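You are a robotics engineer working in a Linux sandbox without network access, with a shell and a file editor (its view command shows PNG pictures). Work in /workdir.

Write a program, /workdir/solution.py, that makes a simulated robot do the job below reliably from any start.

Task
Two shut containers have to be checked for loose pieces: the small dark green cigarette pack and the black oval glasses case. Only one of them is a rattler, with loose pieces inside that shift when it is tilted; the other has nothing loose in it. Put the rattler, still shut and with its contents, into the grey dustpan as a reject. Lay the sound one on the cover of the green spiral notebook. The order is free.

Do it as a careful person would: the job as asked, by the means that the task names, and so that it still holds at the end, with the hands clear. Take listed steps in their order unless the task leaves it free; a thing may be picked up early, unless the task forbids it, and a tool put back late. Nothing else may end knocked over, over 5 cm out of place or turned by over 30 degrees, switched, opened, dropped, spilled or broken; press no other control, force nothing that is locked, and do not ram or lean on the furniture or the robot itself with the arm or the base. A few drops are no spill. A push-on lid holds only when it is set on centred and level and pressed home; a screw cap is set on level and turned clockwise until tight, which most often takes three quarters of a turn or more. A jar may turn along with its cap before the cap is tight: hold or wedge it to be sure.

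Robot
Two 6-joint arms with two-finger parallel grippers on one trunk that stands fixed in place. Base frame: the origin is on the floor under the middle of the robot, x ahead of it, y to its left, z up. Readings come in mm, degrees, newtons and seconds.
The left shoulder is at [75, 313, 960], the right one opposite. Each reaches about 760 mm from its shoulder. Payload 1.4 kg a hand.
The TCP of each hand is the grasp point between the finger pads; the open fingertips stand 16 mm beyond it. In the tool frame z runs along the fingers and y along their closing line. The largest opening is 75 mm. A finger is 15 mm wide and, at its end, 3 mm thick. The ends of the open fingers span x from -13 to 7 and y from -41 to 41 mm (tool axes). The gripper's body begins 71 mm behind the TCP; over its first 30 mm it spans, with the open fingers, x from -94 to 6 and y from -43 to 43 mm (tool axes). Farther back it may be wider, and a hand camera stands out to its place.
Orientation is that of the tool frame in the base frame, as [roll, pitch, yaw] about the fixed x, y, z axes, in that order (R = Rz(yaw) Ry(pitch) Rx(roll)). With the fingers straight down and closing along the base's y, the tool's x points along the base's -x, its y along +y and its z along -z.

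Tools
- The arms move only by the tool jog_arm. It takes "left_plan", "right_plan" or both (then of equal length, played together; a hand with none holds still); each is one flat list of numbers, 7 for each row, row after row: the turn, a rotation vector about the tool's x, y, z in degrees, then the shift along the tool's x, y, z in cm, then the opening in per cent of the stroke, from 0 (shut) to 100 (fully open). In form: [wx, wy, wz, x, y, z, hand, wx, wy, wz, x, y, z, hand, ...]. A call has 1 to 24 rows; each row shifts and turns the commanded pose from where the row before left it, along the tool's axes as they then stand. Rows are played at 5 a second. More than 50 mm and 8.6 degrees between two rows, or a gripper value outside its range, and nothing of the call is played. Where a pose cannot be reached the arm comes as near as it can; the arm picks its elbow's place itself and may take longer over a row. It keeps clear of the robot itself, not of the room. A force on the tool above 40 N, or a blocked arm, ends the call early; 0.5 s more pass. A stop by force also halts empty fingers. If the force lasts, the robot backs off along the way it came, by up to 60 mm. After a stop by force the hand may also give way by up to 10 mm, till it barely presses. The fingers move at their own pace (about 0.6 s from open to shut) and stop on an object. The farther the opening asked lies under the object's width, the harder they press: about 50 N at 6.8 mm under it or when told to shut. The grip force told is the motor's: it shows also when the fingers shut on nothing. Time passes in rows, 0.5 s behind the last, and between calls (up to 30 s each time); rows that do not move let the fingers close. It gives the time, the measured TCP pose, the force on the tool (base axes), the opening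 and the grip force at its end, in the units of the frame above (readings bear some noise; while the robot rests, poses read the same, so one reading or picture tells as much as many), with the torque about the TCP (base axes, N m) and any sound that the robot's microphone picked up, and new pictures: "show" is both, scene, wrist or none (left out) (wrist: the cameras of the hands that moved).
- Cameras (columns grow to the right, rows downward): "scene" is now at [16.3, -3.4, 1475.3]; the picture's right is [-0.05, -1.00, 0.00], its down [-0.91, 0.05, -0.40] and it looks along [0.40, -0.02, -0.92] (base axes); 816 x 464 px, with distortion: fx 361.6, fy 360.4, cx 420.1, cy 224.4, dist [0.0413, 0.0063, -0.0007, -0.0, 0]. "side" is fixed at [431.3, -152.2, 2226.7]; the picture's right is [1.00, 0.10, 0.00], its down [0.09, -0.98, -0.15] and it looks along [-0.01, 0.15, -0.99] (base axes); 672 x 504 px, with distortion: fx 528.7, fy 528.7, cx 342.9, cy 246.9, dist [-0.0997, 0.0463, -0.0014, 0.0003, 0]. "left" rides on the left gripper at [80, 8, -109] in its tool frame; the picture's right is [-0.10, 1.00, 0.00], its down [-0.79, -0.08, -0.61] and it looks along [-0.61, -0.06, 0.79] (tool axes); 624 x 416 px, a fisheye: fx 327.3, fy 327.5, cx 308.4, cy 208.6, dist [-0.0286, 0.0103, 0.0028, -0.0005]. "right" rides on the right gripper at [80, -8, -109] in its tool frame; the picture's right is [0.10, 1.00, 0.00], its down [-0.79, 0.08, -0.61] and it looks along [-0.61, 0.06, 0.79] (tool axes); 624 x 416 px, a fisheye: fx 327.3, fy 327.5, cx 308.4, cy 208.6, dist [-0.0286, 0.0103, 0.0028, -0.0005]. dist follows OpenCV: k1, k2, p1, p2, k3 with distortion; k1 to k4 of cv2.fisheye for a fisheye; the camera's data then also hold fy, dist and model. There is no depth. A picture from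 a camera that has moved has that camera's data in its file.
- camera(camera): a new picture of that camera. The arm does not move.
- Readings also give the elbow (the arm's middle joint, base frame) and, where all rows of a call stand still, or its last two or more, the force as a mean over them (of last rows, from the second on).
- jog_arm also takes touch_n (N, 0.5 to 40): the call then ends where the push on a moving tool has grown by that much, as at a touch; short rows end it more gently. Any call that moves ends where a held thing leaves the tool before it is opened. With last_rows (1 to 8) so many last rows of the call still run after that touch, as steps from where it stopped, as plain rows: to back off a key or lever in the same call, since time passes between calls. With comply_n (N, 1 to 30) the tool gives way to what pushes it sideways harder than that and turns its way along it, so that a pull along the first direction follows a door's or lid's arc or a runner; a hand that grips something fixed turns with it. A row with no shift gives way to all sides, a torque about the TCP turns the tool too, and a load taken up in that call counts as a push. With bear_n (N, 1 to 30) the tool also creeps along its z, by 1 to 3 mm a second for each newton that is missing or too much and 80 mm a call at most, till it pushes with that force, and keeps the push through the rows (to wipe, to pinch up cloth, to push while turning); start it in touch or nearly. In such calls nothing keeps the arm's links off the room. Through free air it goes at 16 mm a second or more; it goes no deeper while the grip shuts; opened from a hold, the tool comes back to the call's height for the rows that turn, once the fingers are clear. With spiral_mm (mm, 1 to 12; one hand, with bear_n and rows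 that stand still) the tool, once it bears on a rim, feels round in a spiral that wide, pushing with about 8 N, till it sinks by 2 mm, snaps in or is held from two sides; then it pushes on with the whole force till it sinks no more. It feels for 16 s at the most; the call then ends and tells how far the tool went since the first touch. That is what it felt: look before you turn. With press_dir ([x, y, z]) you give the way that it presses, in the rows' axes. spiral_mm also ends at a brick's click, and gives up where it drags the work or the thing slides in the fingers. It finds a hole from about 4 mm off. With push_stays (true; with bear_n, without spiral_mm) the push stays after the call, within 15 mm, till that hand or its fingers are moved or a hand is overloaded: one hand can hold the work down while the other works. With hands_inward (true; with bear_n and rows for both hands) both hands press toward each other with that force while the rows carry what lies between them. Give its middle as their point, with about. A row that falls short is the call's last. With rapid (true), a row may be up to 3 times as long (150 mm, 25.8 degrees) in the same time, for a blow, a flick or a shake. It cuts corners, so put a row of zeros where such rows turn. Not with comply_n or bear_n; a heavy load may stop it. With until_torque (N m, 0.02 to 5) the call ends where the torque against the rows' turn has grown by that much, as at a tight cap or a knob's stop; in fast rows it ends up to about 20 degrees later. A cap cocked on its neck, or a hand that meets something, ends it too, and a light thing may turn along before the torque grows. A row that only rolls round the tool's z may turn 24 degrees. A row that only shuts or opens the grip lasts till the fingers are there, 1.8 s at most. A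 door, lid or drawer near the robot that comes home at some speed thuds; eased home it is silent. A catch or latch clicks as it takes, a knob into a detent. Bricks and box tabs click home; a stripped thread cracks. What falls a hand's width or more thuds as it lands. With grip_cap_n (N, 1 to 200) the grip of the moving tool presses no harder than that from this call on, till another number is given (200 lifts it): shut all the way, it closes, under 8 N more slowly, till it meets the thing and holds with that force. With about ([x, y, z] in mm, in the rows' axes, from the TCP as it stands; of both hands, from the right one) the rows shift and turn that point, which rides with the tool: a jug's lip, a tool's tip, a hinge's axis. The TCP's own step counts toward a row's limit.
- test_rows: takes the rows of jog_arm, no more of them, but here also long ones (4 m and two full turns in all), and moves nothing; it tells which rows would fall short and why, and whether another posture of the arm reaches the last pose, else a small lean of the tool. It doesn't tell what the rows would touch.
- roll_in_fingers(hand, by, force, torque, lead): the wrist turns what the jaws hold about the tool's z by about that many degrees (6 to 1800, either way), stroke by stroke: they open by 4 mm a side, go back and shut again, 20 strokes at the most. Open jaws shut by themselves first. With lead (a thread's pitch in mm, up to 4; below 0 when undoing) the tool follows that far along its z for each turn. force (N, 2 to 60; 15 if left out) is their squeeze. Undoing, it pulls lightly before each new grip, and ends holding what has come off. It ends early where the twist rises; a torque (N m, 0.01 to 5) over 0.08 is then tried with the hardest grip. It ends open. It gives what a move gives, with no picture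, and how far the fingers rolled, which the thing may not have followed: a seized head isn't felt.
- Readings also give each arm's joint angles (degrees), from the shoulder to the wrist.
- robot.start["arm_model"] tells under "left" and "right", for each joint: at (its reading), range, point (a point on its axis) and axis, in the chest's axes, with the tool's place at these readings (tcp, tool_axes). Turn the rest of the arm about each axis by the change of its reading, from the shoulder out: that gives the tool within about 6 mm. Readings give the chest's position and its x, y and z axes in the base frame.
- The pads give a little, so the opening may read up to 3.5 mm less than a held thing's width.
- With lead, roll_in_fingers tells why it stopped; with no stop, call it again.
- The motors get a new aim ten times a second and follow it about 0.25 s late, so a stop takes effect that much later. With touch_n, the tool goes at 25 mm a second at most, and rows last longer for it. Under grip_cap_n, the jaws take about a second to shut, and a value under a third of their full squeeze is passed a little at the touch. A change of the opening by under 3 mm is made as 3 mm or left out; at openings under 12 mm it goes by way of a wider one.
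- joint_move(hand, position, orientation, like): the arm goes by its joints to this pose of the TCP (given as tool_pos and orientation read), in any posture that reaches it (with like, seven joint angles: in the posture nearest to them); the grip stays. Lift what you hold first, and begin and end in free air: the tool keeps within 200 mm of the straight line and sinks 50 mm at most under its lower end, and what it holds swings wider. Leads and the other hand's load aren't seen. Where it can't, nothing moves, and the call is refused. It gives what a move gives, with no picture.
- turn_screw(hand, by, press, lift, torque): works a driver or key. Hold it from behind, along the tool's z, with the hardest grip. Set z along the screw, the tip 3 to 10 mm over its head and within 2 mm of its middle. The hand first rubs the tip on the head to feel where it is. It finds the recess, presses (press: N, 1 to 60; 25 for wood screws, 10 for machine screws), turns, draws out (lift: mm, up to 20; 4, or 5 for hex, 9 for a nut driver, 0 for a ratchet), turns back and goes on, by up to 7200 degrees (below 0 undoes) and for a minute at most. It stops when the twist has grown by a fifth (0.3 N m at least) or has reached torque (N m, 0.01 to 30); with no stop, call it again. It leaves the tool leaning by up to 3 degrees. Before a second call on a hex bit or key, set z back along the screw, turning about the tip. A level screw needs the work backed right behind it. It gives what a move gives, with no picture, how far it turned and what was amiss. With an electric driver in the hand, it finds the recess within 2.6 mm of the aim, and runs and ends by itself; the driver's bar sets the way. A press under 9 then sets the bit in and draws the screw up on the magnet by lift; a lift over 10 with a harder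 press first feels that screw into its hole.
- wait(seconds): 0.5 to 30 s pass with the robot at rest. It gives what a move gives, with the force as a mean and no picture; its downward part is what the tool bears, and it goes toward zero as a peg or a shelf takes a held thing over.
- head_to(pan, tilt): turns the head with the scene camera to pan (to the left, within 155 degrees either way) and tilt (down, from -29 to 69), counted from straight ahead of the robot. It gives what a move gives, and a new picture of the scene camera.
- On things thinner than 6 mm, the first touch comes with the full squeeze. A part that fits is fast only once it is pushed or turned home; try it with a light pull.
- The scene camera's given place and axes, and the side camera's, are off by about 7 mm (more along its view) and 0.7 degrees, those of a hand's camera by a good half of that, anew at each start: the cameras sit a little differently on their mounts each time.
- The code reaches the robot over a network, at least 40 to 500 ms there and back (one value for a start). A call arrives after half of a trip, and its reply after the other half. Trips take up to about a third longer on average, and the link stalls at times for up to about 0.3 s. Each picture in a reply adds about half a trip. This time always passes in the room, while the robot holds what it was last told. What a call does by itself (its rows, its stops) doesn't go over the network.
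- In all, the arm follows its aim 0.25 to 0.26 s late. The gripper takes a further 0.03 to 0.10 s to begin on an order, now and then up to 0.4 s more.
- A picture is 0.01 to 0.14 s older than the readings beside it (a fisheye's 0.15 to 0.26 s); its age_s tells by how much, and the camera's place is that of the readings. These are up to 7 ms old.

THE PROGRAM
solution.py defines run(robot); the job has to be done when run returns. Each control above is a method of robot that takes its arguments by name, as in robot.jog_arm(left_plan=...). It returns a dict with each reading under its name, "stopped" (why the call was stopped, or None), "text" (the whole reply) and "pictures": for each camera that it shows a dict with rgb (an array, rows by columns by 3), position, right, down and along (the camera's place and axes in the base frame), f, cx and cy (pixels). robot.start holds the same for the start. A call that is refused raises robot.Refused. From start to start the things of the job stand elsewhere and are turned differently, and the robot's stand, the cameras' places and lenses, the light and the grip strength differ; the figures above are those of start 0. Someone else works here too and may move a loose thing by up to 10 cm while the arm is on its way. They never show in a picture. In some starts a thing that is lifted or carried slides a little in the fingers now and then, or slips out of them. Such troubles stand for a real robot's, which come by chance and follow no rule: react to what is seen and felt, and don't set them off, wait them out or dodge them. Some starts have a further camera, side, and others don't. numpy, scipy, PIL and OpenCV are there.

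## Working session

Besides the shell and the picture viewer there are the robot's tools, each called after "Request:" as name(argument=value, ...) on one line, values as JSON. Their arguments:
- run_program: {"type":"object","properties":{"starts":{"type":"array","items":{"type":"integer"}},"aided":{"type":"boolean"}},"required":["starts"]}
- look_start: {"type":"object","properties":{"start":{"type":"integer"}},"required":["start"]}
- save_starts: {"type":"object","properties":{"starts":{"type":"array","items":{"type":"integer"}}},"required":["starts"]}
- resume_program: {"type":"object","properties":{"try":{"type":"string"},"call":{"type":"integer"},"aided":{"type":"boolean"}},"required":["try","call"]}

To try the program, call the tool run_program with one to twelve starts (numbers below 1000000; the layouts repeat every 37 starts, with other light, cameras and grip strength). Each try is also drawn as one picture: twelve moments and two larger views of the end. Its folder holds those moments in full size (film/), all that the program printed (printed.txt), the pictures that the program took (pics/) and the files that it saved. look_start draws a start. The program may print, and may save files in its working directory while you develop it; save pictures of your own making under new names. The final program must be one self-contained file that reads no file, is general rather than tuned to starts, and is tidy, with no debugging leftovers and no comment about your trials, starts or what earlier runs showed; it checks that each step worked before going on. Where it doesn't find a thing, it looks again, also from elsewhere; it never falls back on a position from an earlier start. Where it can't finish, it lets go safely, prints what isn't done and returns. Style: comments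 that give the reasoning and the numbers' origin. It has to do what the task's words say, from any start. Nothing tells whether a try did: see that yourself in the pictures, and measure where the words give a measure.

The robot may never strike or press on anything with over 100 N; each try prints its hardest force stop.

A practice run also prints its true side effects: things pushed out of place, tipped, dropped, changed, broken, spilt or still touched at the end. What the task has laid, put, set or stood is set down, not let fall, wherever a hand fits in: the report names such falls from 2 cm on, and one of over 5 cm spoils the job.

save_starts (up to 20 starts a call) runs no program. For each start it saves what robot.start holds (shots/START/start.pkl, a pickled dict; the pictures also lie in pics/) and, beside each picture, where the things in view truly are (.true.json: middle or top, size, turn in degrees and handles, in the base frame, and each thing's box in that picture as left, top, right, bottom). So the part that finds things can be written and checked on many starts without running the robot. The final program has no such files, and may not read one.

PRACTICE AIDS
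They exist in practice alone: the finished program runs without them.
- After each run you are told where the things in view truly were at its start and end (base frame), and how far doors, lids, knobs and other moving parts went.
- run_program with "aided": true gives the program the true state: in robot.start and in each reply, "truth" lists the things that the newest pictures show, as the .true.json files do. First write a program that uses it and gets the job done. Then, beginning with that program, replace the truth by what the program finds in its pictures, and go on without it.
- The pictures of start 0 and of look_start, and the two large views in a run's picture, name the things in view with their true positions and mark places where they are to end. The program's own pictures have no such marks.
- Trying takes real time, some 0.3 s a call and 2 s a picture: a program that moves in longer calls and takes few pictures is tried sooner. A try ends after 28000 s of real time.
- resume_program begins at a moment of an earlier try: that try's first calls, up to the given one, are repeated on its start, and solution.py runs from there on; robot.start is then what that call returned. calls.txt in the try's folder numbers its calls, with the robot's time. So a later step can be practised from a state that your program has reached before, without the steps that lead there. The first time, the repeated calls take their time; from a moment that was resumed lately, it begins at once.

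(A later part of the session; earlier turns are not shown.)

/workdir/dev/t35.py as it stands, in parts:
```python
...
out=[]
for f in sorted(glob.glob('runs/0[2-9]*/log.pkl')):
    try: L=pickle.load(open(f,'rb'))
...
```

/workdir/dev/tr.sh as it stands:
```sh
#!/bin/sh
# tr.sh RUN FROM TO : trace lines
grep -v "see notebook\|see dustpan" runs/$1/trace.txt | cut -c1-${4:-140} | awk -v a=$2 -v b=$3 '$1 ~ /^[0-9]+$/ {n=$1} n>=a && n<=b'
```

Request:
run_program(starts=[163,172,173,174,175,176,177,178,179,180,181,182], aided=true)

```text
start 163: the program ran to its end; ended at 671 s after 232 calls; force stops 0; side effects: none; picture: runs/042_start163/film.png
truly, at the start (base frame, mm): cigarette pack middle [769.0, 314.0, 753.0], turned 8.0 degrees; dustpan middle [473.0, -268.0, 775.0], turned 90.0 degrees; glasses case middle [366.0, 244.0, 763.0], turned -61.0 degrees; notebook middle [619.0, 125.0, 749.0], turned -101.0 degrees
truly, at the end (base frame, mm): cigarette pack middle [731.0, 242.0, 766.0], turned -49.0 degrees; dustpan middle [473.0, -268.0, 775.0], turned 90.0 degrees; glasses case middle [618.0, 115.0, 776.0], turned -16.0 degrees; notebook middle [619.0, 125.0, 749.0], turned -101.0 degrees; cigarette butt middle [797.0, -391.0, 754.0], turned 9.0 degrees; index card middle [640.0, -340.0, 745.0], its own corners [[604.0, -275.0, 744.0], [600.0, -402.0, 743.0], [676.0, -405.0, 743.0], [680.0, -278.0, 744.0]], 100% lying open; ashtray middle [815.0, -395.0, 759.0], turned 0.0 degrees; cigarette butt middle [829.0, -381.0, 754.0], turned 120.0 degrees; cigarette butt middle [819.0, -409.0, 754.0], turned 75.0 degrees; coaster middle [660.0, -470.0, 746.0], turned 0.0 degrees; book middle [935.0, -285.0, 857.0], turned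 -90.0 degrees; sponge middle [860.0, -520.0, 759.0]; wooden book rack middle [945.0, -210.0, 808.0], turned 0.0 degrees; tumbler middle [970.0, -390.0, 789.0], turned 0.0 degrees; cover of the yellow paperback book middle [698.0, -62.0, 775.0], turned to -0.0 degrees (shut 0.0, open 180.0); cover of the blue paperback book middle [700.0, -65.0, 760.0], turned to -0.0 degrees (shut 0.0, open 180.0)
truly, parts that move: cigarette pack lid turns from 0 (shut) to 150 (open) degrees: -0 at the start, -0 to 0.2 on the way, 0 at the end; cover of the white paperback book turns from 0 (shut) to 180 (open) degrees: -0 at the start, -0 to -0 on the way, -0 at the end; front half of the white paperback book turns from 0 (shut) to 180 (open) degrees: -0 at the start, -0 to -0 on the way, -0 at the end; cover of the yellow paperback book turns from 0 (shut) to 180 (open) degrees: -0 at the start, -0 to -0 on the way, -0 at the end; front half of the yellow paperback book turns from 0 (shut) to 180 (open) degrees: -0 at the start, -0 to -0 on the way, -0 at the end; cover of the blue paperback book turns from 0 (shut) to 180 (open) degrees: -0 at the start, -0 to -0 on the way, -0 at the end; front half of the blue paperback book turns from 0 (shut) to 180 (open) degrees: -0 at the start, -0 to -0 on the way, -0 at the end; cover of the pale pink paperback book turns from 0 (shut) to 180 (open) degrees: -0 at the start, -0 to -0 on the way, -0 at the end
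Looking again: the right hand does not see the cigarette pack where it was.
Looking again: the right hand does not see the cigarette pack where it was.
Looking again: the right hand does not see the cigarette pack where it was.
Looking again: the right hand does not see the cigarette pack where it was.
Looking again: the right hand does not see the cigarette pack where it was.
Tilted the glasses case: nothing was heard or felt.
Looking again: the right hand does not see the cigarette pack where it was.
Looking again: the right hand does not see the cigarette pack where it was.
Looking again: the right hand does not see the cigarette pack where it was.
Looking again: the right hand does not see the cigarette pack where it was.
Looking again: the right hand does not see the cigarette pack where it was.
Looking again: the right hand does not see the cigarette pack where it was.
Looking again: the right hand does not see the cigarette pack where it was.
Looking again: the right hand does not see the cigarette pack where it was.
Looking again: the right hand does not see the cigarette pack where it was.
Looking again: the right hand does not see the cigarette pack where it was.
Not done: the cigarette pack is not checked and sorted.

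start 172: the program ran to its end; ended at 172 s after 84 calls; force stops 0; side effects: none; picture: runs/042_start172/film.png
truly, at the start (base frame, mm): cigarette pack middle [732.0, 318.0, 753.0], turned 76.0 degrees; dustpan middle [376.0, -428.0, 775.0], turned 92.0 degrees; glasses case middle [353.0, 355.0, 763.0], turned -131.0 degrees; notebook middle [422.0, 93.0, 749.0], turned -95.0 degrees; cover of the yellow paperback book middle [648.0, -112.0, 775.0], turned to -0.0 degrees (shut 0.0, open 180.0); front half of the yellow paperback book middle [648.0, -112.0, 772.0], turned to -0.0 degrees (shut 0.0, open 180.0)
truly, at the end (base frame, mm): cigarette pack middle [392.0, -390.0, 757.0], turned 79.0 degrees; dustpan middle [376.0, -428.0, 775.0], turned 93.0 degrees; glasses case middle [428.0, 95.0, 776.0], turned 175.0 degrees; notebook middle [422.0, 93.0, 749.0], turned -95.0 degrees; cigarette pack lid middle [351.0, -382.0, 760.0], turned to -0.0 degrees (shut 0.0, open 150.0)
truly, parts that move: cover of the yellow paperback book turns from 0 (shut) to 180 (open) degrees: -0 at the start, -0 to -0 on the way, -0 at the end; front half of the yellow paperback book turns from 0 (shut) to 180 (open) degrees: -0 at the start, -0 to -0 on the way, -0 at the end; cigarette pack lid turns from 0 (shut) to 150 (open) degrees: -0 at the start, -0 to -0 on the way, -0 at the end; cover of the white paperback book turns from 0 (shut) to 180 (open) degrees: -0 at the start, -0 to -0 on the way, -0 at the end; front half of the white paperback book turns from 0 (shut) to 180 (open) degrees: -0 at the start, -0 to -0 on the way, -0 at the end; cover of the pale pink paperback book turns from 0 (shut) to 180 (open) degrees: -0 at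 the start, -0 to -0 on the way, -0 at the end; front half of the pale pink paperback book turns from 0 (shut) to 180 (open) degrees: -0 at the start, -0 to -0 on the way, -0 at the end; cover of the black paperback book turns from 0 (shut) to 180 (open) degrees: -0 at the start, -0 to -0 on the way, -0 at the end
Tilted the glasses case: nothing was heard or felt.
Tilted the cigarette pack: nothing was heard or felt.
Done: the glasses case lies on the notebook and the cigarette pack lies in the dustpan.

start 173: the program ran to its end; ended at 196 s after 88 calls; force stops 0; side effects: none; picture: runs/042_start173/film.png
truly, at the start (base frame, mm): cigarette pack middle [800.0, 327.0, 753.0], turned -63.0 degrees; dustpan middle [423.0, -368.0, 775.0], turned 90.0 degrees; glasses case middle [377.0, 281.0, 763.0], turned -147.0 degrees; notebook middle [467.0, 63.0, 749.0], turned 87.0 degrees
truly, at the end (base frame, mm): cigarette pack middle [425.0, -326.0, 757.0], turned -106.0 degrees; dustpan middle [430.0, -355.0, 775.0], turned 90.0 degrees; glasses case middle [465.0, 61.0, 776.0], turned 177.0 degrees; notebook middle [467.0, 63.0, 749.0], turned 87.0 degrees
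truly, parts that move: cigarette pack lid turns from 0 (shut) to 150 (open) degrees: -0 at the start, -0 to 0.1 on the way, 0 at the end; cover of the white paperback book turns from 0 (shut) to 180 (open) degrees: -0 at the start, -0 to -0 on the way, -0 at the end; front half of the white paperback book turns from 0 (shut) to 180 (open) degrees: -0 at the start, -0 to -0 on the way, -0 at the end; cover of the pale pink paperback book turns from 0 (shut) to 180 (open) degrees: -0 at the start, -0 to -0 on the way, -0 at the end; front half of the pale pink paperback book turns from 0 (shut) to 180 (open) degrees: -0 at the start, -0 to -0 on the way, -0 at the end; cover of the black paperback book turns from 0 (shut) to 180 (open) degrees: -0 at the start, -0 to -0 on the way, -0 at the end; front half of the black paperback book turns from 0 (shut) to 180 (open) degrees: -0 at the start, -0 to -0 on the way, -0 at the end; cover of the yellow paperback book turns from 0 (shut) to 180 (open) degrees: -0 at the start, -0 to -0 on the way, -0 at the end
Tilted the glasses case: nothing was heard or felt.
Tilted the cigarette pack: nothing was heard or felt.
Done: the glasses case lies on the notebook and the cigarette pack lies in the dustpan.

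start 174: the program ran to its end; ended at 134 s after 73 calls; force stops 0; side effects: none; picture: runs/042_start174/film.png
truly, at the start (base frame, mm): cigarette pack middle [575.0, 444.0, 753.0], turned 98.0 degrees; dustpan middle [473.0, -268.0, 775.0], turned 90.0 degrees; glasses case middle [398.0, 319.0, 763.0], turned -8.0 degrees; notebook middle [474.0, 134.0, 749.0], turned 101.0 degrees; cigarette pack lid middle [534.0, 438.0, 756.0], turned to -0.0 degrees (shut 0.0, open 150.0)
truly, at the end (base frame, mm): cigarette pack middle [483.0, -228.0, 757.0], turned 76.0 degrees; dustpan middle [473.0, -268.0, 775.0], turned 90.0 degrees; glasses case middle [477.0, 138.0, 776.0], turned 4.0 degrees; notebook middle [474.0, 134.0, 749.0], turned 101.0 degrees
truly, parts that move: cigarette pack lid turns from 0 (shut) to 150 (open) degrees: -0 at the start, -0 to -0 on the way, -0 at the end; cover of the yellow paperback book turns from 0 (shut) to 180 (open) degrees: -0 at the start, -0 to -0 on the way, -0 at the end; front half of the yellow paperback book turns from 0 (shut) to 180 (open) degrees: -0 at the start, -0 to -0 on the way, -0 at the end; cover of the blue paperback book turns from 0 (shut) to 180 (open) degrees: -0 at the start, -0 to -0 on the way, -0 at the end; front half of the blue paperback book turns from 0 (shut) to 180 (open) degrees: -0 at the start, -0 to -0 on the way, -0 at the end; cover of the pale pink paperback book turns from 0 (shut) to 180 (open) degrees: -0 at the start, -0 to -0 on the way, -0 at the end; front half of the pale pink paperback book turns from 0 (shut) to 180 (open) degrees: -0 at the start, -0 to -0 on the way, -0 at the end
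Tilted the glasses case: nothing was heard or felt.
Tilted the cigarette pack: nothing was heard or felt.
Done: the glasses case lies on the notebook and the cigarette pack lies in the dustpan.

start 175: the program ran to its end; ended at 198 s after 95 calls; force stops 0; side effects: none; picture: runs/042_start175/film.png
truly, at the start (base frame, mm): cigarette pack middle [794.0, 297.0, 753.0], turned -147.0 degrees; dustpan middle [431.0, -442.0, 775.0], turned 79.0 degrees; glasses case middle [377.0, 279.0, 763.0], turned -73.0 degrees; notebook middle [513.0, 35.0, 749.0], turned -92.0 degrees
truly, at the end (base frame, mm): cigarette pack middle [444.0, -392.0, 757.0], turned -113.0 degrees; dustpan middle [436.0, -432.0, 775.0], turned 79.0 degrees; glasses case middle [517.0, 26.0, 776.0], turned -8.0 degrees; notebook middle [513.0, 35.0, 749.0], turned -92.0 degrees; cigarette pack lid middle [482.0, -409.0, 760.0], turned to 0.0 degrees (shut 0.0, open 150.0)
truly, parts that move: cigarette pack lid turns from 0 (shut) to 150 (open) degrees: -0 at the start, -0 to -0 on the way, 0 at the end; cover of the pale pink paperback book turns from 0 (shut) to 180 (open) degrees: -0 at the start, -0 to -0 on the way, -0 at the end; front half of the pale pink paperback book turns from 0 (shut) to 180 (open) degrees: -0 at the start, -0 to -0 on the way, -0 at the end; cover of the white paperback book turns from 0 (shut) to 180 (open) degrees: -0 at the start, -0 to -0 on the way, -0 at the end; front half of the white paperback book turns from 0 (shut) to 180 (open) degrees: -0 at the start, -0 to -0 on the way, -0 at the end; cover of the black paperback book turns from 0 (shut) to 180 (open) degrees: -0 at the start, -0 to -0 on the way, -0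 at the end; front half of the black paperback book turns from 0 (shut) to 180 (open) degrees: -0 at the start, -0 to -0 on the way, -0 at the end; cover of the yellow paperback book turns from 0 (shut) to 180 (open) degrees: -0 at the start, -0 to -0 on the way, -0 at the end
Tilted the glasses case: nothing was heard or felt.
Tilted the cigarette pack: nothing was heard or felt.
Done: the glasses case lies on the notebook and the cigarette pack lies in the dustpan.

start 176: the program ran to its end; ended at 183 s after 89 calls; force stops 0; side effects: none; picture: runs/042_start176/film.png
truly, at the start (base frame, mm): cigarette pack middle [737.0, 340.0, 753.0], turned 34.0 degrees; dustpan middle [408.0, -186.0, 775.0], turned -94.0 degrees; glasses case middle [385.0, 352.0, 763.0], turned 101.0 degrees; notebook middle [468.0, 88.0, 749.0], turned -90.0 degrees
truly, at the end (base frame, mm): cigarette pack middle [314.0, -310.0, 758.0], turned 24.0 degrees; dustpan middle [378.0, -220.0, 775.0], turned -82.0 degrees; glasses case middle [464.0, 90.0, 776.0], turned -2.0 degrees; notebook middle [468.0, 88.0, 749.0], turned -89.0 degrees; cigarette pack lid middle [297.0, -272.0, 760.0], turned to 0.0 degrees (shut 0.0, open 150.0)
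truly, parts that move: cigarette pack lid turns from 0 (shut) to 150 (open) degrees: -0 at the start, -0 to 1.2 on the way, 0 at the end; cover of the white paperback book turns from 0 (shut) to 180 (open) degrees: -0 at the start, -0 to -0 on the way, -0 at the end; front half of the white paperback book turns from 0 (shut) to 180 (open) degrees: -0 at the start, -0 to -0 on the way, -0 at the end; cover of the pale pink paperback book turns from 0 (shut) to 180 (open) degrees: -0 at the start, -0 to -0 on the way, -0 at the end; front half of the pale pink paperback book turns from 0 (shut) to 180 (open) degrees: -0 at the start, -0 to -0 on the way, -0 at the end; cover of the yellow paperback book turns from 0 (shut) to 180 (open) degrees: -0 at the start, -0 to -0 on the way, -0 at the end; front half of the yellow paperback book turns from 0 (shut) to 180 (open) degrees: -0 at the start, -0 to -0 on the way, -0 at the end; cover of the blue paperback book turns from 0 (shut) to 180 (open) degrees: -0 at the start, -0 to -0 on the way, -0 at the end
Looking again: the glasses case has been moved.
Tilted the glasses case: nothing was heard or felt.
Tilted the cigarette pack: nothing was heard or felt.
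Done: the glasses case lies on the notebook and the cigarette pack lies in the dustpan.

start 177: the program ran to its end; ended at 211 s after 105 calls; force stops 1, the hardest at 40 N; side effects: none; picture: runs/042_start177/film.png
truly, at the start (base frame, mm): cigarette pack middle [756.0, 328.0, 753.0], turned 177.0 degrees; dustpan middle [485.0, -198.0, 775.0], turned -97.0 degrees; glasses case middle [404.0, 160.0, 763.0], turned -74.0 degrees; notebook middle [667.0, 92.0, 749.0], turned 96.0 degrees
truly, at the end (base frame, mm): cigarette pack middle [474.0, -216.0, 757.0], turned -87.0 degrees; dustpan middle [486.0, -186.0, 775.0], turned -98.0 degrees; glasses case middle [668.0, 82.0, 776.0], turned -8.0 degrees; notebook middle [667.0, 92.0, 749.0], turned 96.0 degrees
truly, parts that move: cigarette pack lid turns from 0 (shut) to 150 (open) degrees: -0 at the start, -0 to -0 on the way, 0 at the end; cover of the white paperback book turns from 0 (shut) to 180 (open) degrees: -0 at the start, -0 to -0 on the way, -0 at the end; front half of the white paperback book turns from 0 (shut) to 180 (open) degrees: -0 at the start, -0 to -0 on the way, -0 at the end; cover of the pale pink paperback book turns from 0 (shut) to 180 (open) degrees: -0 at the start, -0 to -0 on the way, -0 at the end; front half of the pale pink paperback book turns from 0 (shut) to 180 (open) degrees: -0 at the start, -0 to -0 on the way, -0 at the end; cover of the yellow paperback book turns from 0 (shut) to 180 (open) degrees: -0 at the start, -0 to -0 on the way, -0 at the end; front half of the yellow paperback book turns from 0 (shut) to 180 (open) degrees: -0 at the start, -0 to -0 on the way, -0 at the end; cover of the blue paperback book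 turns from 0 (shut) to 180 (open) degrees: -0 at the start, -0 to -0 on the way, -0 at the end
Looking again: the glasses case has been moved.
Looking again: left arm: stopped in row 6 (left hand): the force on the tool passed its limit at 40 N (the readings are from after the stop); the commanded pose is now the measured one.
Tilted the glasses case: nothing was heard or felt.
Tilted the cigarette pack: nothing was heard or felt.
Done: the glasses case lies on the notebook and the cigarette pack lies in the dustpan.

start 178: the program ran to its end; ended at 453 s after 193 calls; force stops 0; side effects: none; picture: runs/042_start178/film.png
truly, at the start (base frame, mm): cigarette pack middle [791.0, 411.0, 753.0], turned -156.0 degrees; dustpan middle [473.0, -268.0, 775.0], turned 90.0 degrees; glasses case middle [386.0, 281.0, 763.0], turned -163.0 degrees; notebook middle [555.0, 109.0, 749.0], turned 84.0 degrees
truly, at the end (base frame, mm): cigarette pack middle [487.0, -224.0, 757.0], turned 75.0 degrees; dustpan middle [473.0, -268.0, 775.0], turned 90.0 degrees; glasses case middle [555.0, 113.0, 776.0], turned 175.0 degrees; notebook middle [555.0, 109.0, 749.0], turned 84.0 degrees
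truly, parts that move: cigarette pack lid turns from 0 (shut) to 150 (open) degrees: -0 at the start, -0 to -0 on the way, -0 at the end; cover of the white paperback book turns from 0 (shut) to 180 (open) degrees: -0 at the start, -0 to -0 on the way, -0 at the end; front half of the white paperback book turns from 0 (shut) to 180 (open) degrees: -0 at the start, -0 to -0 on the way, -0 at the end; cover of the pale pink paperback book turns from 0 (shut) to 180 (open) degrees: -0 at the start, -0 to -0 on the way, -0 at the end; front half of the pale pink paperback book turns from 0 (shut) to 180 (open) degrees: -0 at the start, -0 to -0 on the way, -0 at the end; cover of the black paperback book turns from 0 (shut) to 180 (open) degrees: -0 at the start, -0 to -0 on the way, -0 at the end; front half of the black paperback book turns from 0 (shut) to 180 (open) degrees: -0 at the start, -0 to -0 on the way, -0 at the end; front half of the yellow paperback book turns from 0 (shut) to 180 (open) degrees: -0 at the start, -0 to -0 on the way, -0 at the end
Tilted the glasses case: nothing was heard or felt.
Tilted the cigarette pack: nothing was heard or felt.
Done: the glasses case lies on the notebook and the cigarette pack lies in the dustpan.

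start 179: the program ran to its end; ended at 143 s after 81 calls; force stops 0; side effects: none; picture: runs/042_start179/film.png
truly, at the start (base frame, mm): cigarette pack middle [734.0, 284.0, 753.0], turned 66.0 degrees; dustpan middle [423.0, -268.0, 775.0], turned 90.0 degrees; glasses case middle [329.0, 370.0, 763.0], turned -32.0 degrees; notebook middle [461.0, 140.0, 749.0], turned 68.0 degrees; cover of the yellow paperback book middle [648.0, -62.0, 775.0], turned to -0.0 degrees (shut 0.0, open 180.0); front half of the yellow paperback book middle [648.0, -62.0, 772.0], turned to -0.0 degrees (shut 0.0, open 180.0); yellow paperback book middle [648.0, -62.0, 765.0], turned -94.0 degrees; cover of the blue paperback book middle [650.0, -65.0, 760.0], turned to -0.0 degrees (shut 0.0, open 180.0); front half of the blue paperback book middle [650.0, -65.0, 756.0], turned to -0.0 degrees (shut 0.0, open 180.0)
truly, at the end (base frame, mm): cigarette pack middle [434.0, -225.0, 757.0], turned 78.0 degrees; dustpan middle [423.0, -275.0, 775.0], turned 90.0 degrees; glasses case middle [461.0, 130.0, 776.0], turned -21.0 degrees; notebook middle [461.0, 140.0, 749.0], turned 68.0 degrees
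truly, parts that move: cover of the yellow paperback book turns from 0 (shut) to 180 (open) degrees: -0 at the start, -0 to -0 on the way, -0 at the end; front half of the yellow paperback book turns from 0 (shut) to 180 (open) degrees: -0 at the start, -0 to -0 on the way, -0 at the end; cover of the blue paperback book turns from 0 (shut) to 180 (open) degrees: -0 at the start, -0 to -0 on the way, -0 at the end; front half of the blue paperback book turns from 0 (shut) to 180 (open) degrees: -0 at the start, -0 to -0 on the way, -0 at the end; cigarette pack lid turns from 0 (shut) to 150 (open) degrees: -0 at the start, -0 to -0 on the way, 0 at the end; cover of the white paperback book turns from 0 (shut) to 180 (open) degrees: -0 at the start, -0 to -0 on the way, -0 at the end; front half of the white paperback book turns from 0 (shut) to 180 (open) degrees: -0 at the start, -0 to -0 on the way, -0 at the end; cover of the pale pink paperback book turns from 0 (shut) to 180 (open) degrees: -0 at the start, -0 to -0 on the way, -0 at the end
Tilted the glasses case: nothing was heard or felt.
Tilted the cigarette pack: nothing was heard or felt.
Done: the glasses case lies on the notebook and the cigarette pack lies in the dustpan.

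start 180: the program ran to its end; ended at 172 s after 80 calls; force stops 0; side effects: none; picture: runs/042_start180/film.png
truly, at the start (base frame, mm): cigarette pack middle [694.0, 329.0, 753.0], turned -149.0 degrees; dustpan middle [397.0, -323.0, 775.0], turned 85.0 degrees; glasses case middle [336.0, 309.0, 763.0], turned 42.0 degrees; notebook middle [450.0, 11.0, 749.0], turned 0.0 degrees; cover of the yellow paperback book middle [648.0, -112.0, 775.0], turned to -0.0 degrees (shut 0.0, open 180.0); front half of the yellow paperback book middle [648.0, -112.0, 772.0], turned to -0.0 degrees (shut 0.0, open 180.0); yellow paperback book middle [648.0, -112.0, 765.0], turned -94.0 degrees
truly, at the end (base frame, mm): cigarette pack middle [401.0, -268.0, 757.0], turned -110.0 degrees; dustpan middle [415.0, -325.0, 775.0], turned 85.0 degrees; glasses case middle [459.0, 22.0, 776.0], turned -90.0 degrees; notebook middle [451.0, 11.0, 749.0], turned 0.0 degrees
truly, parts that move: cover of the yellow paperback book turns from 0 (shut) to 180 (open) degrees: -0 at the start, -0 to -0 on the way, -0 at the end; front half of the yellow paperback book turns from 0 (shut) to 180 (open) degrees: -0 at the start, -0 to -0 on the way, -0 at the end; cigarette pack lid turns from 0 (shut) to 150 (open) degrees: -0 at the start, -0 to 1.6 on the way, 0 at the end; cover of the white paperback book turns from 0 (shut) to 180 (open) degrees: -0 at the start, -0 to -0 on the way, -0 at the end; front half of the white paperback book turns from 0 (shut) to 180 (open) degrees: -0 at the start, -0 to -0 on the way, -0 at the end; cover of the pale pink paperback book turns from 0 (shut) to 180 (open) degrees: -0 at the start, -0 to -0 on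 the way, -0 at the end; front half of the pale pink paperback book turns from 0 (shut) to 180 (open) degrees: -0 at the start, -0 to -0 on the way, -0 at the end; cover of the black paperback book turns from 0 (shut) to 180 (open) degrees: -0 at the start, -0 to -0 on the way, -0 at the end
Tilted the glasses case: nothing was heard or felt.
Tilted the cigarette pack: nothing was heard or felt.
Done: the glasses case lies on the notebook and the cigarette pack lies in the dustpan.

start 181: the program ran to its end; ended at 277 s after 97 calls; force stops 0; side effects: cigarette pack was let fall 5 cm into its place; picture: runs/042_start181/film.png
truly, at the start (base frame, mm): cigarette pack middle [639.0, 363.0, 753.0], turned 31.0 degrees; dustpan middle [432.0, -154.0, 775.0], turned -91.0 degrees; glasses case middle [383.0, 225.0, 763.0], turned 97.0 degrees; notebook middle [580.0, 120.0, 749.0], turned 90.0 degrees
truly, at the end (base frame, mm): cigarette pack middle [490.0, -65.0, 753.0], turned -44.0 degrees; dustpan middle [432.0, -154.0, 775.0], turned -91.0 degrees; glasses case middle [581.0, 118.0, 776.0], turned 179.0 degrees; notebook middle [580.0, 120.0, 749.0], turned 90.0 degrees
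truly, parts that move: cigarette pack lid turns from 0 (shut) to 150 (open) degrees: -0 at the start, -0 to 0.3 on the way, 0 at the end; cover of the pale pink paperback book turns from 0 (shut) to 180 (open) degrees: -0 at the start, -0 to -0 on the way, -0 at the end; front half of the pale pink paperback book turns from 0 (shut) to 180 (open) degrees: -0 at the start, -0 to -0 on the way, -0 at the end; cover of the white paperback book turns from 0 (shut) to 180 (open) degrees: -0 at the start, -0 to -0 on the way, -0 at the end; front half of the white paperback book turns from 0 (shut) to 180 (open) degrees: -0 at the start, -0 to -0 on the way, -0 at the end; cover of the yellow paperback book turns from 0 (shut) to 180 (open) degrees: -0 at the start, -0 to -0 on the way, -0 at the end; front half of the yellow paperback book turns from 0 (shut) to 180 (open) degrees: -0 at the start, -0 to -0 on the way, -0 at the end; cover of the blue paperback book turns from 0 (shut) to 180 (open) degrees: -0 at the start, -0 to -0 on the way, -0 at the end
Looking again: the glasses case has been moved.
Tilted the glasses case: nothing was heard or felt.
Looking again: left arm: the cigarette pack is no longer in the fingers.
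Tilted the cigarette pack: nothing was heard or felt.
Looking again: right arm: the cigarette pack is no longer in the fingers.
Looking again: no arm can take the cigarette pack to the dustpan.
Looking again: no arm can take the cigarette pack to the dustpan.
Looking again: no arm can take the cigarette pack to the dustpan.
Looking again: no arm can take the cigarette pack to the dustpan.
Looking again: no arm can take the cigarette pack to the dustpan.
Looking again: no arm can take the cigarette pack to the dustpan.
Looking again: no arm can take the cigarette pack to the dustpan.
Looking again: no arm can take the cigarette pack to the dustpan.
Looking again: no arm can take the cigarette pack to the dustpan.
Not done: the cigarette pack is not set down at its goal.

start 182: the program ran to its end; ended at 184 s after 95 calls; force stops 0; side effects: none; picture: runs/042_start182/film.png
truly, at the start (base frame, mm): cigarette pack middle [800.0, 342.0, 753.0], turned -86.0 degrees; dustpan middle [427.0, -325.0, 775.0], turned -101.0 degrees; glasses case middle [391.0, 227.0, 763.0], turned -88.0 degrees; notebook middle [503.0, 19.0, 749.0], turned 76.0 degrees
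truly, at the end (base frame, mm): cigarette pack middle [423.0, -376.0, 757.0], turned -90.0 degrees; dustpan middle [428.0, -323.0, 775.0], turned -101.0 degrees; glasses case middle [523.0, 32.0, 776.0], turned -16.0 degrees; notebook middle [503.0, 19.0, 749.0], turned 77.0 degrees; cigarette pack lid middle [465.0, -376.0, 760.0], turned to -0.0 degrees (shut 0.0, open 150.0)
truly, parts that move: cigarette pack lid turns from 0 (shut) to 150 (open) degrees: -0 at the start, -0 to 0.4 on the way, -0 at the end; cover of the pale pink paperback book turns from 0 (shut) to 180 (open) degrees: -0 at the start, -0 to -0 on the way, -0 at the end; front half of the pale pink paperback book turns from 0 (shut) to 180 (open) degrees: -0 at the start, -0 to -0 on the way, -0 at the end; cover of the white paperback book turns from 0 (shut) to 180 (open) degrees: -0 at the start, -0 to -0 on the way, -0 at the end; front half of the white paperback book turns from 0 (shut) to 180 (open) degrees: -0 at the start, -0 to -0 on the way, -0 at the end; cover of the black paperback book turns from 0 (shut) to 180 (open) degrees: -0 at the start, -0 to -0 on the way, -0 at the end; front half of the black paperback book turns from 0 (shut) to 180 (open) degrees: -0 at the start, -0 to -0 on the way, -0 at the end; cover of the yellow paperback book turns from 0 (shut) to 180 (open) degrees: -0 at the start, -0 to -0 on the way, -0 at the end
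Tilted the glasses case: nothing was heard or felt.
Tilted the cigarette pack: nothing was heard or felt.
Done: the glasses case lies on the notebook and the cigarette pack lies in the dustpan.
```

```bash
cd /workdir; sh dev/tr.sh 042_start163 0 40 150 | grep -v "see case"
```

```text
== survey
1 l t2.4 n8 at[145 563 1003] err[-2 -4 -0] e90 F[-1 -2 -2] w75.0 g0   
2 r t5.6 n11 at[146 -570 1003] err[-1 -2 -1] e87 F[3 -7 4] w75.0 g0   
   see pack [768 318 743] 97  q0.99 s1.00 [0.0 0.0] TRUE [769 314 753] 8.0 t0
== pull_in pack [768 318 743] 97
4 l t13.8 n19 at[792 317 850] err[2 2 13] e45 F[3 -0 2] w0.0 g42 T[769 314 753] t0  
   see pack [784 317 717] 97  q0.96 s1.00 [-1.6 -1.9] TRUE [769 314 753] 8.0 t0
5 l t18.8 n19 at[762 368 775] err[-1 -3 4] e50 F[-1 -1 1] w0.0 g42 T[769 314 753] t0  
   see pack [783 320 717] 97  q0.88 s0.61 [0.0 -3.3] TRUE [769 314 753] 8.0 t0
6 l t20.8 n5 at[761 374 732] err[-1 -2 4] e46 F[-8 -1 3] w0.0 g43 T[769 314 753] t0  
7 l t22.4 n4 at[754 354 730] err[2 13 -1] e46 F[11 2 -6] w0.0 g43 T[772 308 753] t0  
8 l t23.9 n4 at[746 325 731] err[4 16 -0] e46 F[6 2 -2] w0.0 g43 T[782 287 753] t0  
9 l t26.1 n7 at[739 312 836] err[-3 3 -15] e45 F[10 1 -3] w0.0 g42 T[786 280 753] t0  
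== survey
10 l t29.6 n14 at[147 562 996] err[0 -6 -8] e90 F[-0 -2 -4] w74.6 g0 T[786 280 753] t0  
   see pack [783 283 743] 117  q0.85 s1.00 [0.0 0.0] TRUE [786 280 753] 28.0 t0
== pull_in pack [799 281 717] 117
12 l t37.6 n19 at[791 316 812] err[-2 -2 3] e48 F[-4 0 3] w0.0 g42 T[786 280 753] t0  
   see pack [802 284 714] 117  q0.90 s1.00 [-0.4 -1.7] TRUE [786 280 753] 28.0 t0
13 l t42.5 n19 at[760 332 771] err[-3 -2 2] e49 F[-5 -0 2] w0.0 g42 T[786 280 753] t0  
   see pack [799 284 715] 116  q0.86 s0.63 [-0.9 -2.3] TRUE [786 280 753] 28.0 t0
14 l t44.4 n4 at[762 333 736] err[-0 -1 7] e47 F[-3 0 1] w0.0 g42 T[786 280 753] t0  
15 l t45.7 n3 at[761 314 734] err[2 5 9] e48 F[-12 -1 4] w0.0 g42 T[790 272 753] t0  
16 l t47.1 n3 at[760 291 729] err[-0 5 5] e47 F[-8 0 3] w0.0 g42 T[800 258 753] t0  
17 l t49.4 n7 at[758 288 832] err[-2 1 -12] e51 F[-9 0 0] w0.0 g42 T[800 258 753] t0  
== survey
18 l t53.0 n14 at[145 565 1002] err[-2 -3 -2] e89 F[1 3 -0] w74.8 g0 T[800 258 753] t0  
   see pack [796 260 743] 125  q0.76 s1.00 [0.0 0.0] TRUE [800 258 753] 36.0 t0
== pull_in pack [816 262 714] 125
20 l t61.1 n17 at[795 311 813] err[1 0 6] e46 F[-3 -1 0] w0.0 g46 T[800 258 753] t0  
   see pack [812 261 713] 123  q0.83 s0.67 [-1.9 -0.6] TRUE [800 258 753] 36.0 t0
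21 l t63.5 n6 at[767 309 779] err[0 3 11] e49 F[-4 -0 3] w0.0 g45 T[800 258 753] t0  
   see pack [811 259 712] 121  q0.84 s0.61 [-0.7 -1.3] TRUE [800 258 753] 36.0 t0
22 l t65.8 n6 at[765 305 727] err[0 3 9] e43 F[-12 0 6] w0.0 g46 T[800 258 753] t0  
23 l t66.9 n2 at[772 290 738] err[4 4 18] e46 F[-3 -1 4] w0.0 g45 T[803 253 753] t0  
24 l t68.1 n2 at[771 272 728] err[1 5 9] e45 F[-12 -0 6] w0.0 g46 T[813 243 753] t0  
25 l t70.2 n7 at[770 270 833] err[0 3 -6] e53 F[4 1 -2] w0.0 g45 T[813 243 753] t0  
== survey
26 l t74.0 n15 at[146 570 999] err[-1 3 -4] e89 F[1 2 0] w75.0 g0 T[813 243 753] t0  
   see pack [808 246 743] 132  q0.83 s1.00 [0.0 0.0] TRUE [813 243 753] 43.0 t0
== pull_in pack [823 246 713] 132
28 l t82.7 n19 at[796 293 816] err[2 -2 9] e46 F[1 -1 2] w0.0 g45 T[813 243 753] t0  
   see pack [828 248 718] 132  q0.87 s1.00 [-1.7 -3.9] TRUE [813 243 753] 43.0 t0
29 l t87.7 n19 at[788 232 774] err[-0 -1 4] e43 F[-1 -0 0] w0.0 g45 T[813 243 753] t0  
   see pack [831 246 714] 130  q0.93 s1.00 [-1.0 -4.1] TRUE [813 243 753] 43.0 t0
30 l t89.9 n5 at[787 231 725] err[-1 -1 2] e33 F[-10 1 6] w0.0 g45 T[813 243 753] t0  
31 l t91.8 n5 at[749 239 729] err[2 -3 -2] e38 F[-7 0 1] w0.0 g46 T[813 243 753] t0  
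32 l t93.5 n5 at[711 249 738] err[10 -4 5] e40 F[9 -1 -2] w0.0 g46 T[813 243 753] t0  
33 l t95.7 n7 at[693 252 834] err[-4 -1 -20] e34 F[10 -1 -3] w0.0 g45 T[813 243 753] t0  
== survey
34 l t99.2 n14 at[145 564 994] err[-2 -3 -9] e90 F[-1 -3 -4] w74.6 g0 T[813 243 753] t0  
   see pack [808 246 743] 132  q0.82 s1.00 [0.0 0.0] TRUE [813 243 753] 43.0 t0
== pull_in pack [828 248 718] 132
36 l t107.7 n18 at[790 232 818] err[-1 -1 7] e49 F[0 -1 1] w0.0 g40 T[813 243 753] t0  
   see pack [827 248 714] 130  q0.88 s1.00 [-1.1 -3.0] TRUE [813 243 753] 43.0 t0
37 l t110.0 n6 at[793 249 770] err[3 -0 5] e41 F[7 0 -1] w0.0 g40 T[813 243 753] t0  
   see pack [832 246 714] 131  q0.90 s1.00 [-1.3 -4.2] TRUE [813 243 753] 43.0 t0
38 l t112.3 n5 at[794 247 734] err[4 -1 10] e32 F[0 -0 3] w0.0 g40 T[813 243 753] t0  
39 l t114.1 n5 at[756 247 729] err[8 3 7] e40 F[1 0 -2] w0.0 g40 T[811 244 753] t0  
40 l t116.0 n5 at[718 244 736] err[16 5 11] e41 F[-5 2 2] w0.0 g40 T[811 244 753] t0  
```

```bash
cd /workdir; export OMP_NUM_THREADS=1; sed -i "s#runs/0\[2-9\]\*/log.pkl#runs/'+(sys.argv[1] if len(sys.argv)>1 else '0[2-9]*')+'/log.pkl#" dev/t35.py; python dev/t35.py '042*'
```

```text
042163 5 r723 y-85 l57 h12 c-1 (-6 57 6) (-24 8 3) -> 14 -35 20°
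042163 13 r739 y-62 l54 h11 c-1 (-24 50 11) (-25 7 4) -> 14 -22 8°
042163 21 r752 y-55 l53 h12 c-1 (-34 45 4) (-26 12 6) -> 13 -15 7°
042163 29 r773 y-46 l66 h6 c-1 (-28 -17 4) (-110 -5 10) -> 0 0 0°
042163 37 r773 y-45 l69 h7 c-1 (-22 -1 13) (-103 -10 9) -> -2 1 0°
042163 45 r770 y-45 l68 h7 c-1 (-22 6 9) (-103 -9 10) -> -21 -33 101°
042163 55 r743 y-44 l64 h10 c-1 (11 41 7) (-62 52 20) -> -51 23 167°
042172 5 r667 y-15 l55 h-6 c+1 (64 9 13) (-9 10 12) -> -88 -5 9°
042173 5 r750 y24 l67 h-9 c+1 (9 -30 21) (-63 12 15) -> -87 47 16°
042173 13 r665 y37 l59 h8 c-1 (68 8 15) (-16 3 14) -> -86 -14 6°
042175 5 r740 y-57 l69 h-5 c+1 (19 36 19) (-64 37 18) -> -100 2 -12°
042175 13 r640 y-69 l41 h-5 c+1 (44 10 14) (-29 8 14) -> -88 11 -16°
042175 21 r550 y-85 l26 h-7 c+1 (38 -5 9) (-1 -4 10) -> -52 -1 3°
042176 5 r687 y-62 l60 h8 c-1 (50 -7 15) (-33 -9 15) -> -75 -25 20°
042177 5 r699 y83 l55 h-9 c+1 (39 -3 13) (-50 -4 3) -> -86 23 -36°
042177 13 r612 y44 l33 h-6 c+1 (61 8 8) (-21 23 7) -> -76 20 14°
042178 5 r742 y-74 l53 h12 c-1 (-20 53 0) (-21 14 1) -> 9 -30 13°
042178 13 r752 y-59 l54 h11 c-1 (-30 50 12) (-24 9 4) -> 15 -22 8°
042178 21 r767 y-49 l69 h11 c-1 (-8 49 20) (-103 38 -2) -> 0 0 0°
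042178 29 r767 y-49 l68 h11 c-1 (-8 50 21) (-105 38 -2) -> -1 0 0°
042178 37 r766 y-49 l69 h10 c-1 (-8 49 21) (-100 40 -1) -> 0 0 0°
042178 45 r766 y-49 l69 h11 c-1 (-7 49 21) (-107 38 -2) -> -0 -1 0°
042178 53 r766 y-49 l68 h11 c-1 (-8 49 20) (-102 37 -2) -> 0 0 0°
042178 61 r766 y-49 l68 h11 c-1 (-7 49 21) (-105 35 -1) -> 0 0 0°
042178 69 r766 y-48 l68 h10 c-1 (-8 47 20) (-103 36 -2) -> 0 0 0°
042178 77 r766 y-49 l68 h11 c-1 (-6 50 21) (-104 37 -1) -> -2 0 1°
042178 85 r764 y-48 l68 h11 c-1 (-5 46 20) (-103 31 -1) -> 0 0 0°
042178 93 r764 y-48 l68 h11 c-1 (-4 50 21) (-102 34 -1) -> -6 -0 1°
042178 101 r759 y-47 l68 h10 c-1 (1 44 22) (-96 31 -2) -> -21 -4 -10°
042178 109 r738 y-56 l69 h-4 c+1 (22 34 18) (-63 33 16) -> -108 20 -42°
042178 117 r628 y80 l33 h-7 c+1 (39 -6 5) (-52 -3 3) -> -93 14 -10°
042179 5 r678 y-23 l64 h-6 c+1 (66 2 17) (-5 1 20) -> -83 -3 5°
042180 5 r641 y-61 l40 h-6 c+1 (42 5 14) (-37 4 13) -> -89 -10 5°
042181 5 r579 y-66 l26 h-8 c+1 (51 -17 9) (-25 -15 13) -> -80 -7 -3°
042182 5 r748 y1 l51 h10 c-1 (-23 35 2) (-37 5 -1) -> 3 -18 22°
042182 13 r749 y23 l66 h-9 c+1 (16 -28 19) (-73 21 -4) -> -44 53 -21°
042182 21 r708 y-3 l68 h-7 c+1 (56 -7 21) (-30 -3 14) -> -102 -4 2°
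```

```bash
cd /workdir; sh dev/tr.sh 042_start176 60 99 150 | grep -v "see case"; grep "see dustpan" runs/042_start176/trace.txt | cut -c1-120
```

```text
61 l t137.9 n1 at[324 -284 768] err[-2 1 4] e34 F[-3 6 1] w45.3 g12 T[318 -305 763] t2  
62 l t138.7 n1 at[325 -286 762] err[0 -2 8] e35 F[-5 11 4] w45.4 g12 T[319 -307 759] t2  
63 l t139.5 n1 at[326 -289 762] err[2 -5 17] e34 F[0 -3 1] w45.3 g12 T[320 -310 758] t1  
64 l t140.3 n1 at[326 -287 763] err[0 -3 7] e34 F[-4 8 2] w45.3 g12 T[320 -308 758] t1  
  -> 6.77
65 l t141.5 n2 at[327 -287 763] err[2 -3 8] e34 F[-2 3 2] w75.0 g0 T[315 -310 758] t0  
66 l t143.5 n6 at[320 -271 845] err[-0 2 -10] e34 F[-4 8 -1] w75.0 g0 T[314 -310 758] t0  
== survey
67 l t148.8 n23 at[150 571 1003] err[3 3 -1] e87 F[2 3 1] w75.0 g0 T[314 -310 758] t0  
   see pack [306 -306 743] 113  q0.78 s1.00 [0.0 0.0] TRUE [314 -310 758] 24.0 t0
   plan left lean 20 shift 5 case [455 77 748] -180
== pick_up case [401 43 748] 73
69 l t156.8 n14 at[430 135 869] err[1 0 4] e89 F[-3 0 1] w75.0 g0 T[411 54 776] t15  
   strap 0.48
70 l t158.4 n4 at[418 129 825] err[4 1 5] e98 F[1 -0 2] w75.0 g0 T[411 54 776] t15  
   strap 0.58
71 l t159.9 n3 at[417 113 797] err[4 -0 6] e98 F[0 1 3] w75.0 g0 T[411 54 776] t15  
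   strap 0.65
72 l t161.8 n5 at[416 106 773] err[5 1 15] e98 F[-6 4 8] w75.0 g0 T[411 54 776] t15  
73 l t162.6 n1 at[416 106 773] err[5 1 3] e98 F[-2 2 1] w75.0 g0 T[411 54 776] t15  
74 l t164.4 n6 at[401 68 773] err[0 2 3] e97 F[-4 3 2] w75.0 g0 T[404 49 776] t15  
75 l t165.8 n3 at[402 68 774] err[1 2 3] e97 F[-1 1 2] w70.5 g22 T[404 49 776] t15  
76 l t167.2 n4 at[398 71 856] err[-3 5 -10] e89 F[-0 1 -3] w70.5 g22 T[400 52 857] t13  
77 l t170.2 n12 at[451 86 850] err[-1 -1 3] e91 F[-0 -0 1] w70.3 g22 T[459 82 857] t12  
   held [4.7 5.4 22.2] False TRUE dz 13 t12
   goals moved False
79 l t171.8 n3 at[452 91 794] err[-0 -1 3] e96 F[-1 1 0] w70.3 g21 T[461 87 802] t12  
   goals moved False
== lower case [457 96 751] -180
81 l t172.9 n1 at[452 91 786] err[-0 -1 3] e98 F[3 -2 -1] w70.3 g22 T[461 88 793] t12  
82 l t173.8 n1 at[451 92 777] err[-1 -1 3] e98 F[-0 -1 2] w70.3 g21 T[460 88 784] t12  
83 l t174.5 n1 at[453 91 771] err[0 -1 6] e98 F[-0 -0 2] w70.5 g22 T[462 87 778] t10  
84 l t175.3 n1 at[455 90 769] err[2 -2 13] e98 F[-3 1 6] w70.3 g21 T[464 86 776] t9  
85 l t176.1 n1 at[454 91 770] err[-1 0 6] e98 F[-5 3 2] w70.3 g22 T[463 87 776] t9  
  -> -3.62
86 l t177.3 n2 at[456 90 770] err[-0 -0 6] e98 F[-4 1 2] w75.0 g0 T[464 88 776] t5  
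87 l t179.1 n6 at[454 92 856] err[-2 1 -8] e90 F[-1 -1 -3] w75.0 g0 T[464 90 776] t0  
== survey
88 l t182.3 n13 at[149 568 1000] err[2 1 -3] e88 F[1 1 -1] w75.0 g0 T[464 90 776] t0  
   see pack [306 -306 743] 113  q0.77 s1.00 [0.0 0.0] TRUE [314 -310 758] 24.0 t0
   see dustpan [400 -249 743] -94  q0.75 s1.00 [0.0 0.0] TRUE [408 -186 775] -94.0 t0
   see dustpan [400 -249 743] -94  q0.75 s1.00 [0.0 0.0] TRUE [408 -186 775] -94.0 t0
   see dustpan [400 -249 743] -94  q0.74 s1.00 [0.0 0.0] TRUE [408 -186 775] -94.0 t0
   see dustpan [400 -249 743] -94  q0.75 s1.00 [0.0 0.0] TRUE [408 -186 775] -94.0 t0
   see dustpan [400 -249 743] -94  q0.75 s1.00 [0.0 0.0] TRUE [408 -186 775] -94.0 t0
   see dustpan [384 -281 743] -82  q0.78 s0.43 [0.0 0.0] TRUE [384 -218 775] -82.0 t0
   see dustpan [265 -289 743] 26  q0.42 s0.53 [0.0 0.0] TRUE [384 -218 775] -82.0 t0
   see dustpan [270 -294 743] 24  q0.45 s0.52 [0.0 0.0] TRUE [384 -218 775] -82.0 t0
   see dustpan [382 -283 743] -83  q0.71 s1.00 [0.0 0.0] TRUE [378 -220 775] -82.0 t0
   see dustpan [382 -282 743] -83  q0.70 s1.00 [0.0 0.0] TRUE [378 -220 775] -82.0 t0
   see dustpan [382 -282 743] -83  q0.70 s1.00 [0.0 0.0] TRUE [378 -220 775] -82.0 t0
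   see dustpan [382 -283 743] -83  q0.71 s1.00 [0.0 0.0] TRUE [378 -220 775] -82.0 t0
```

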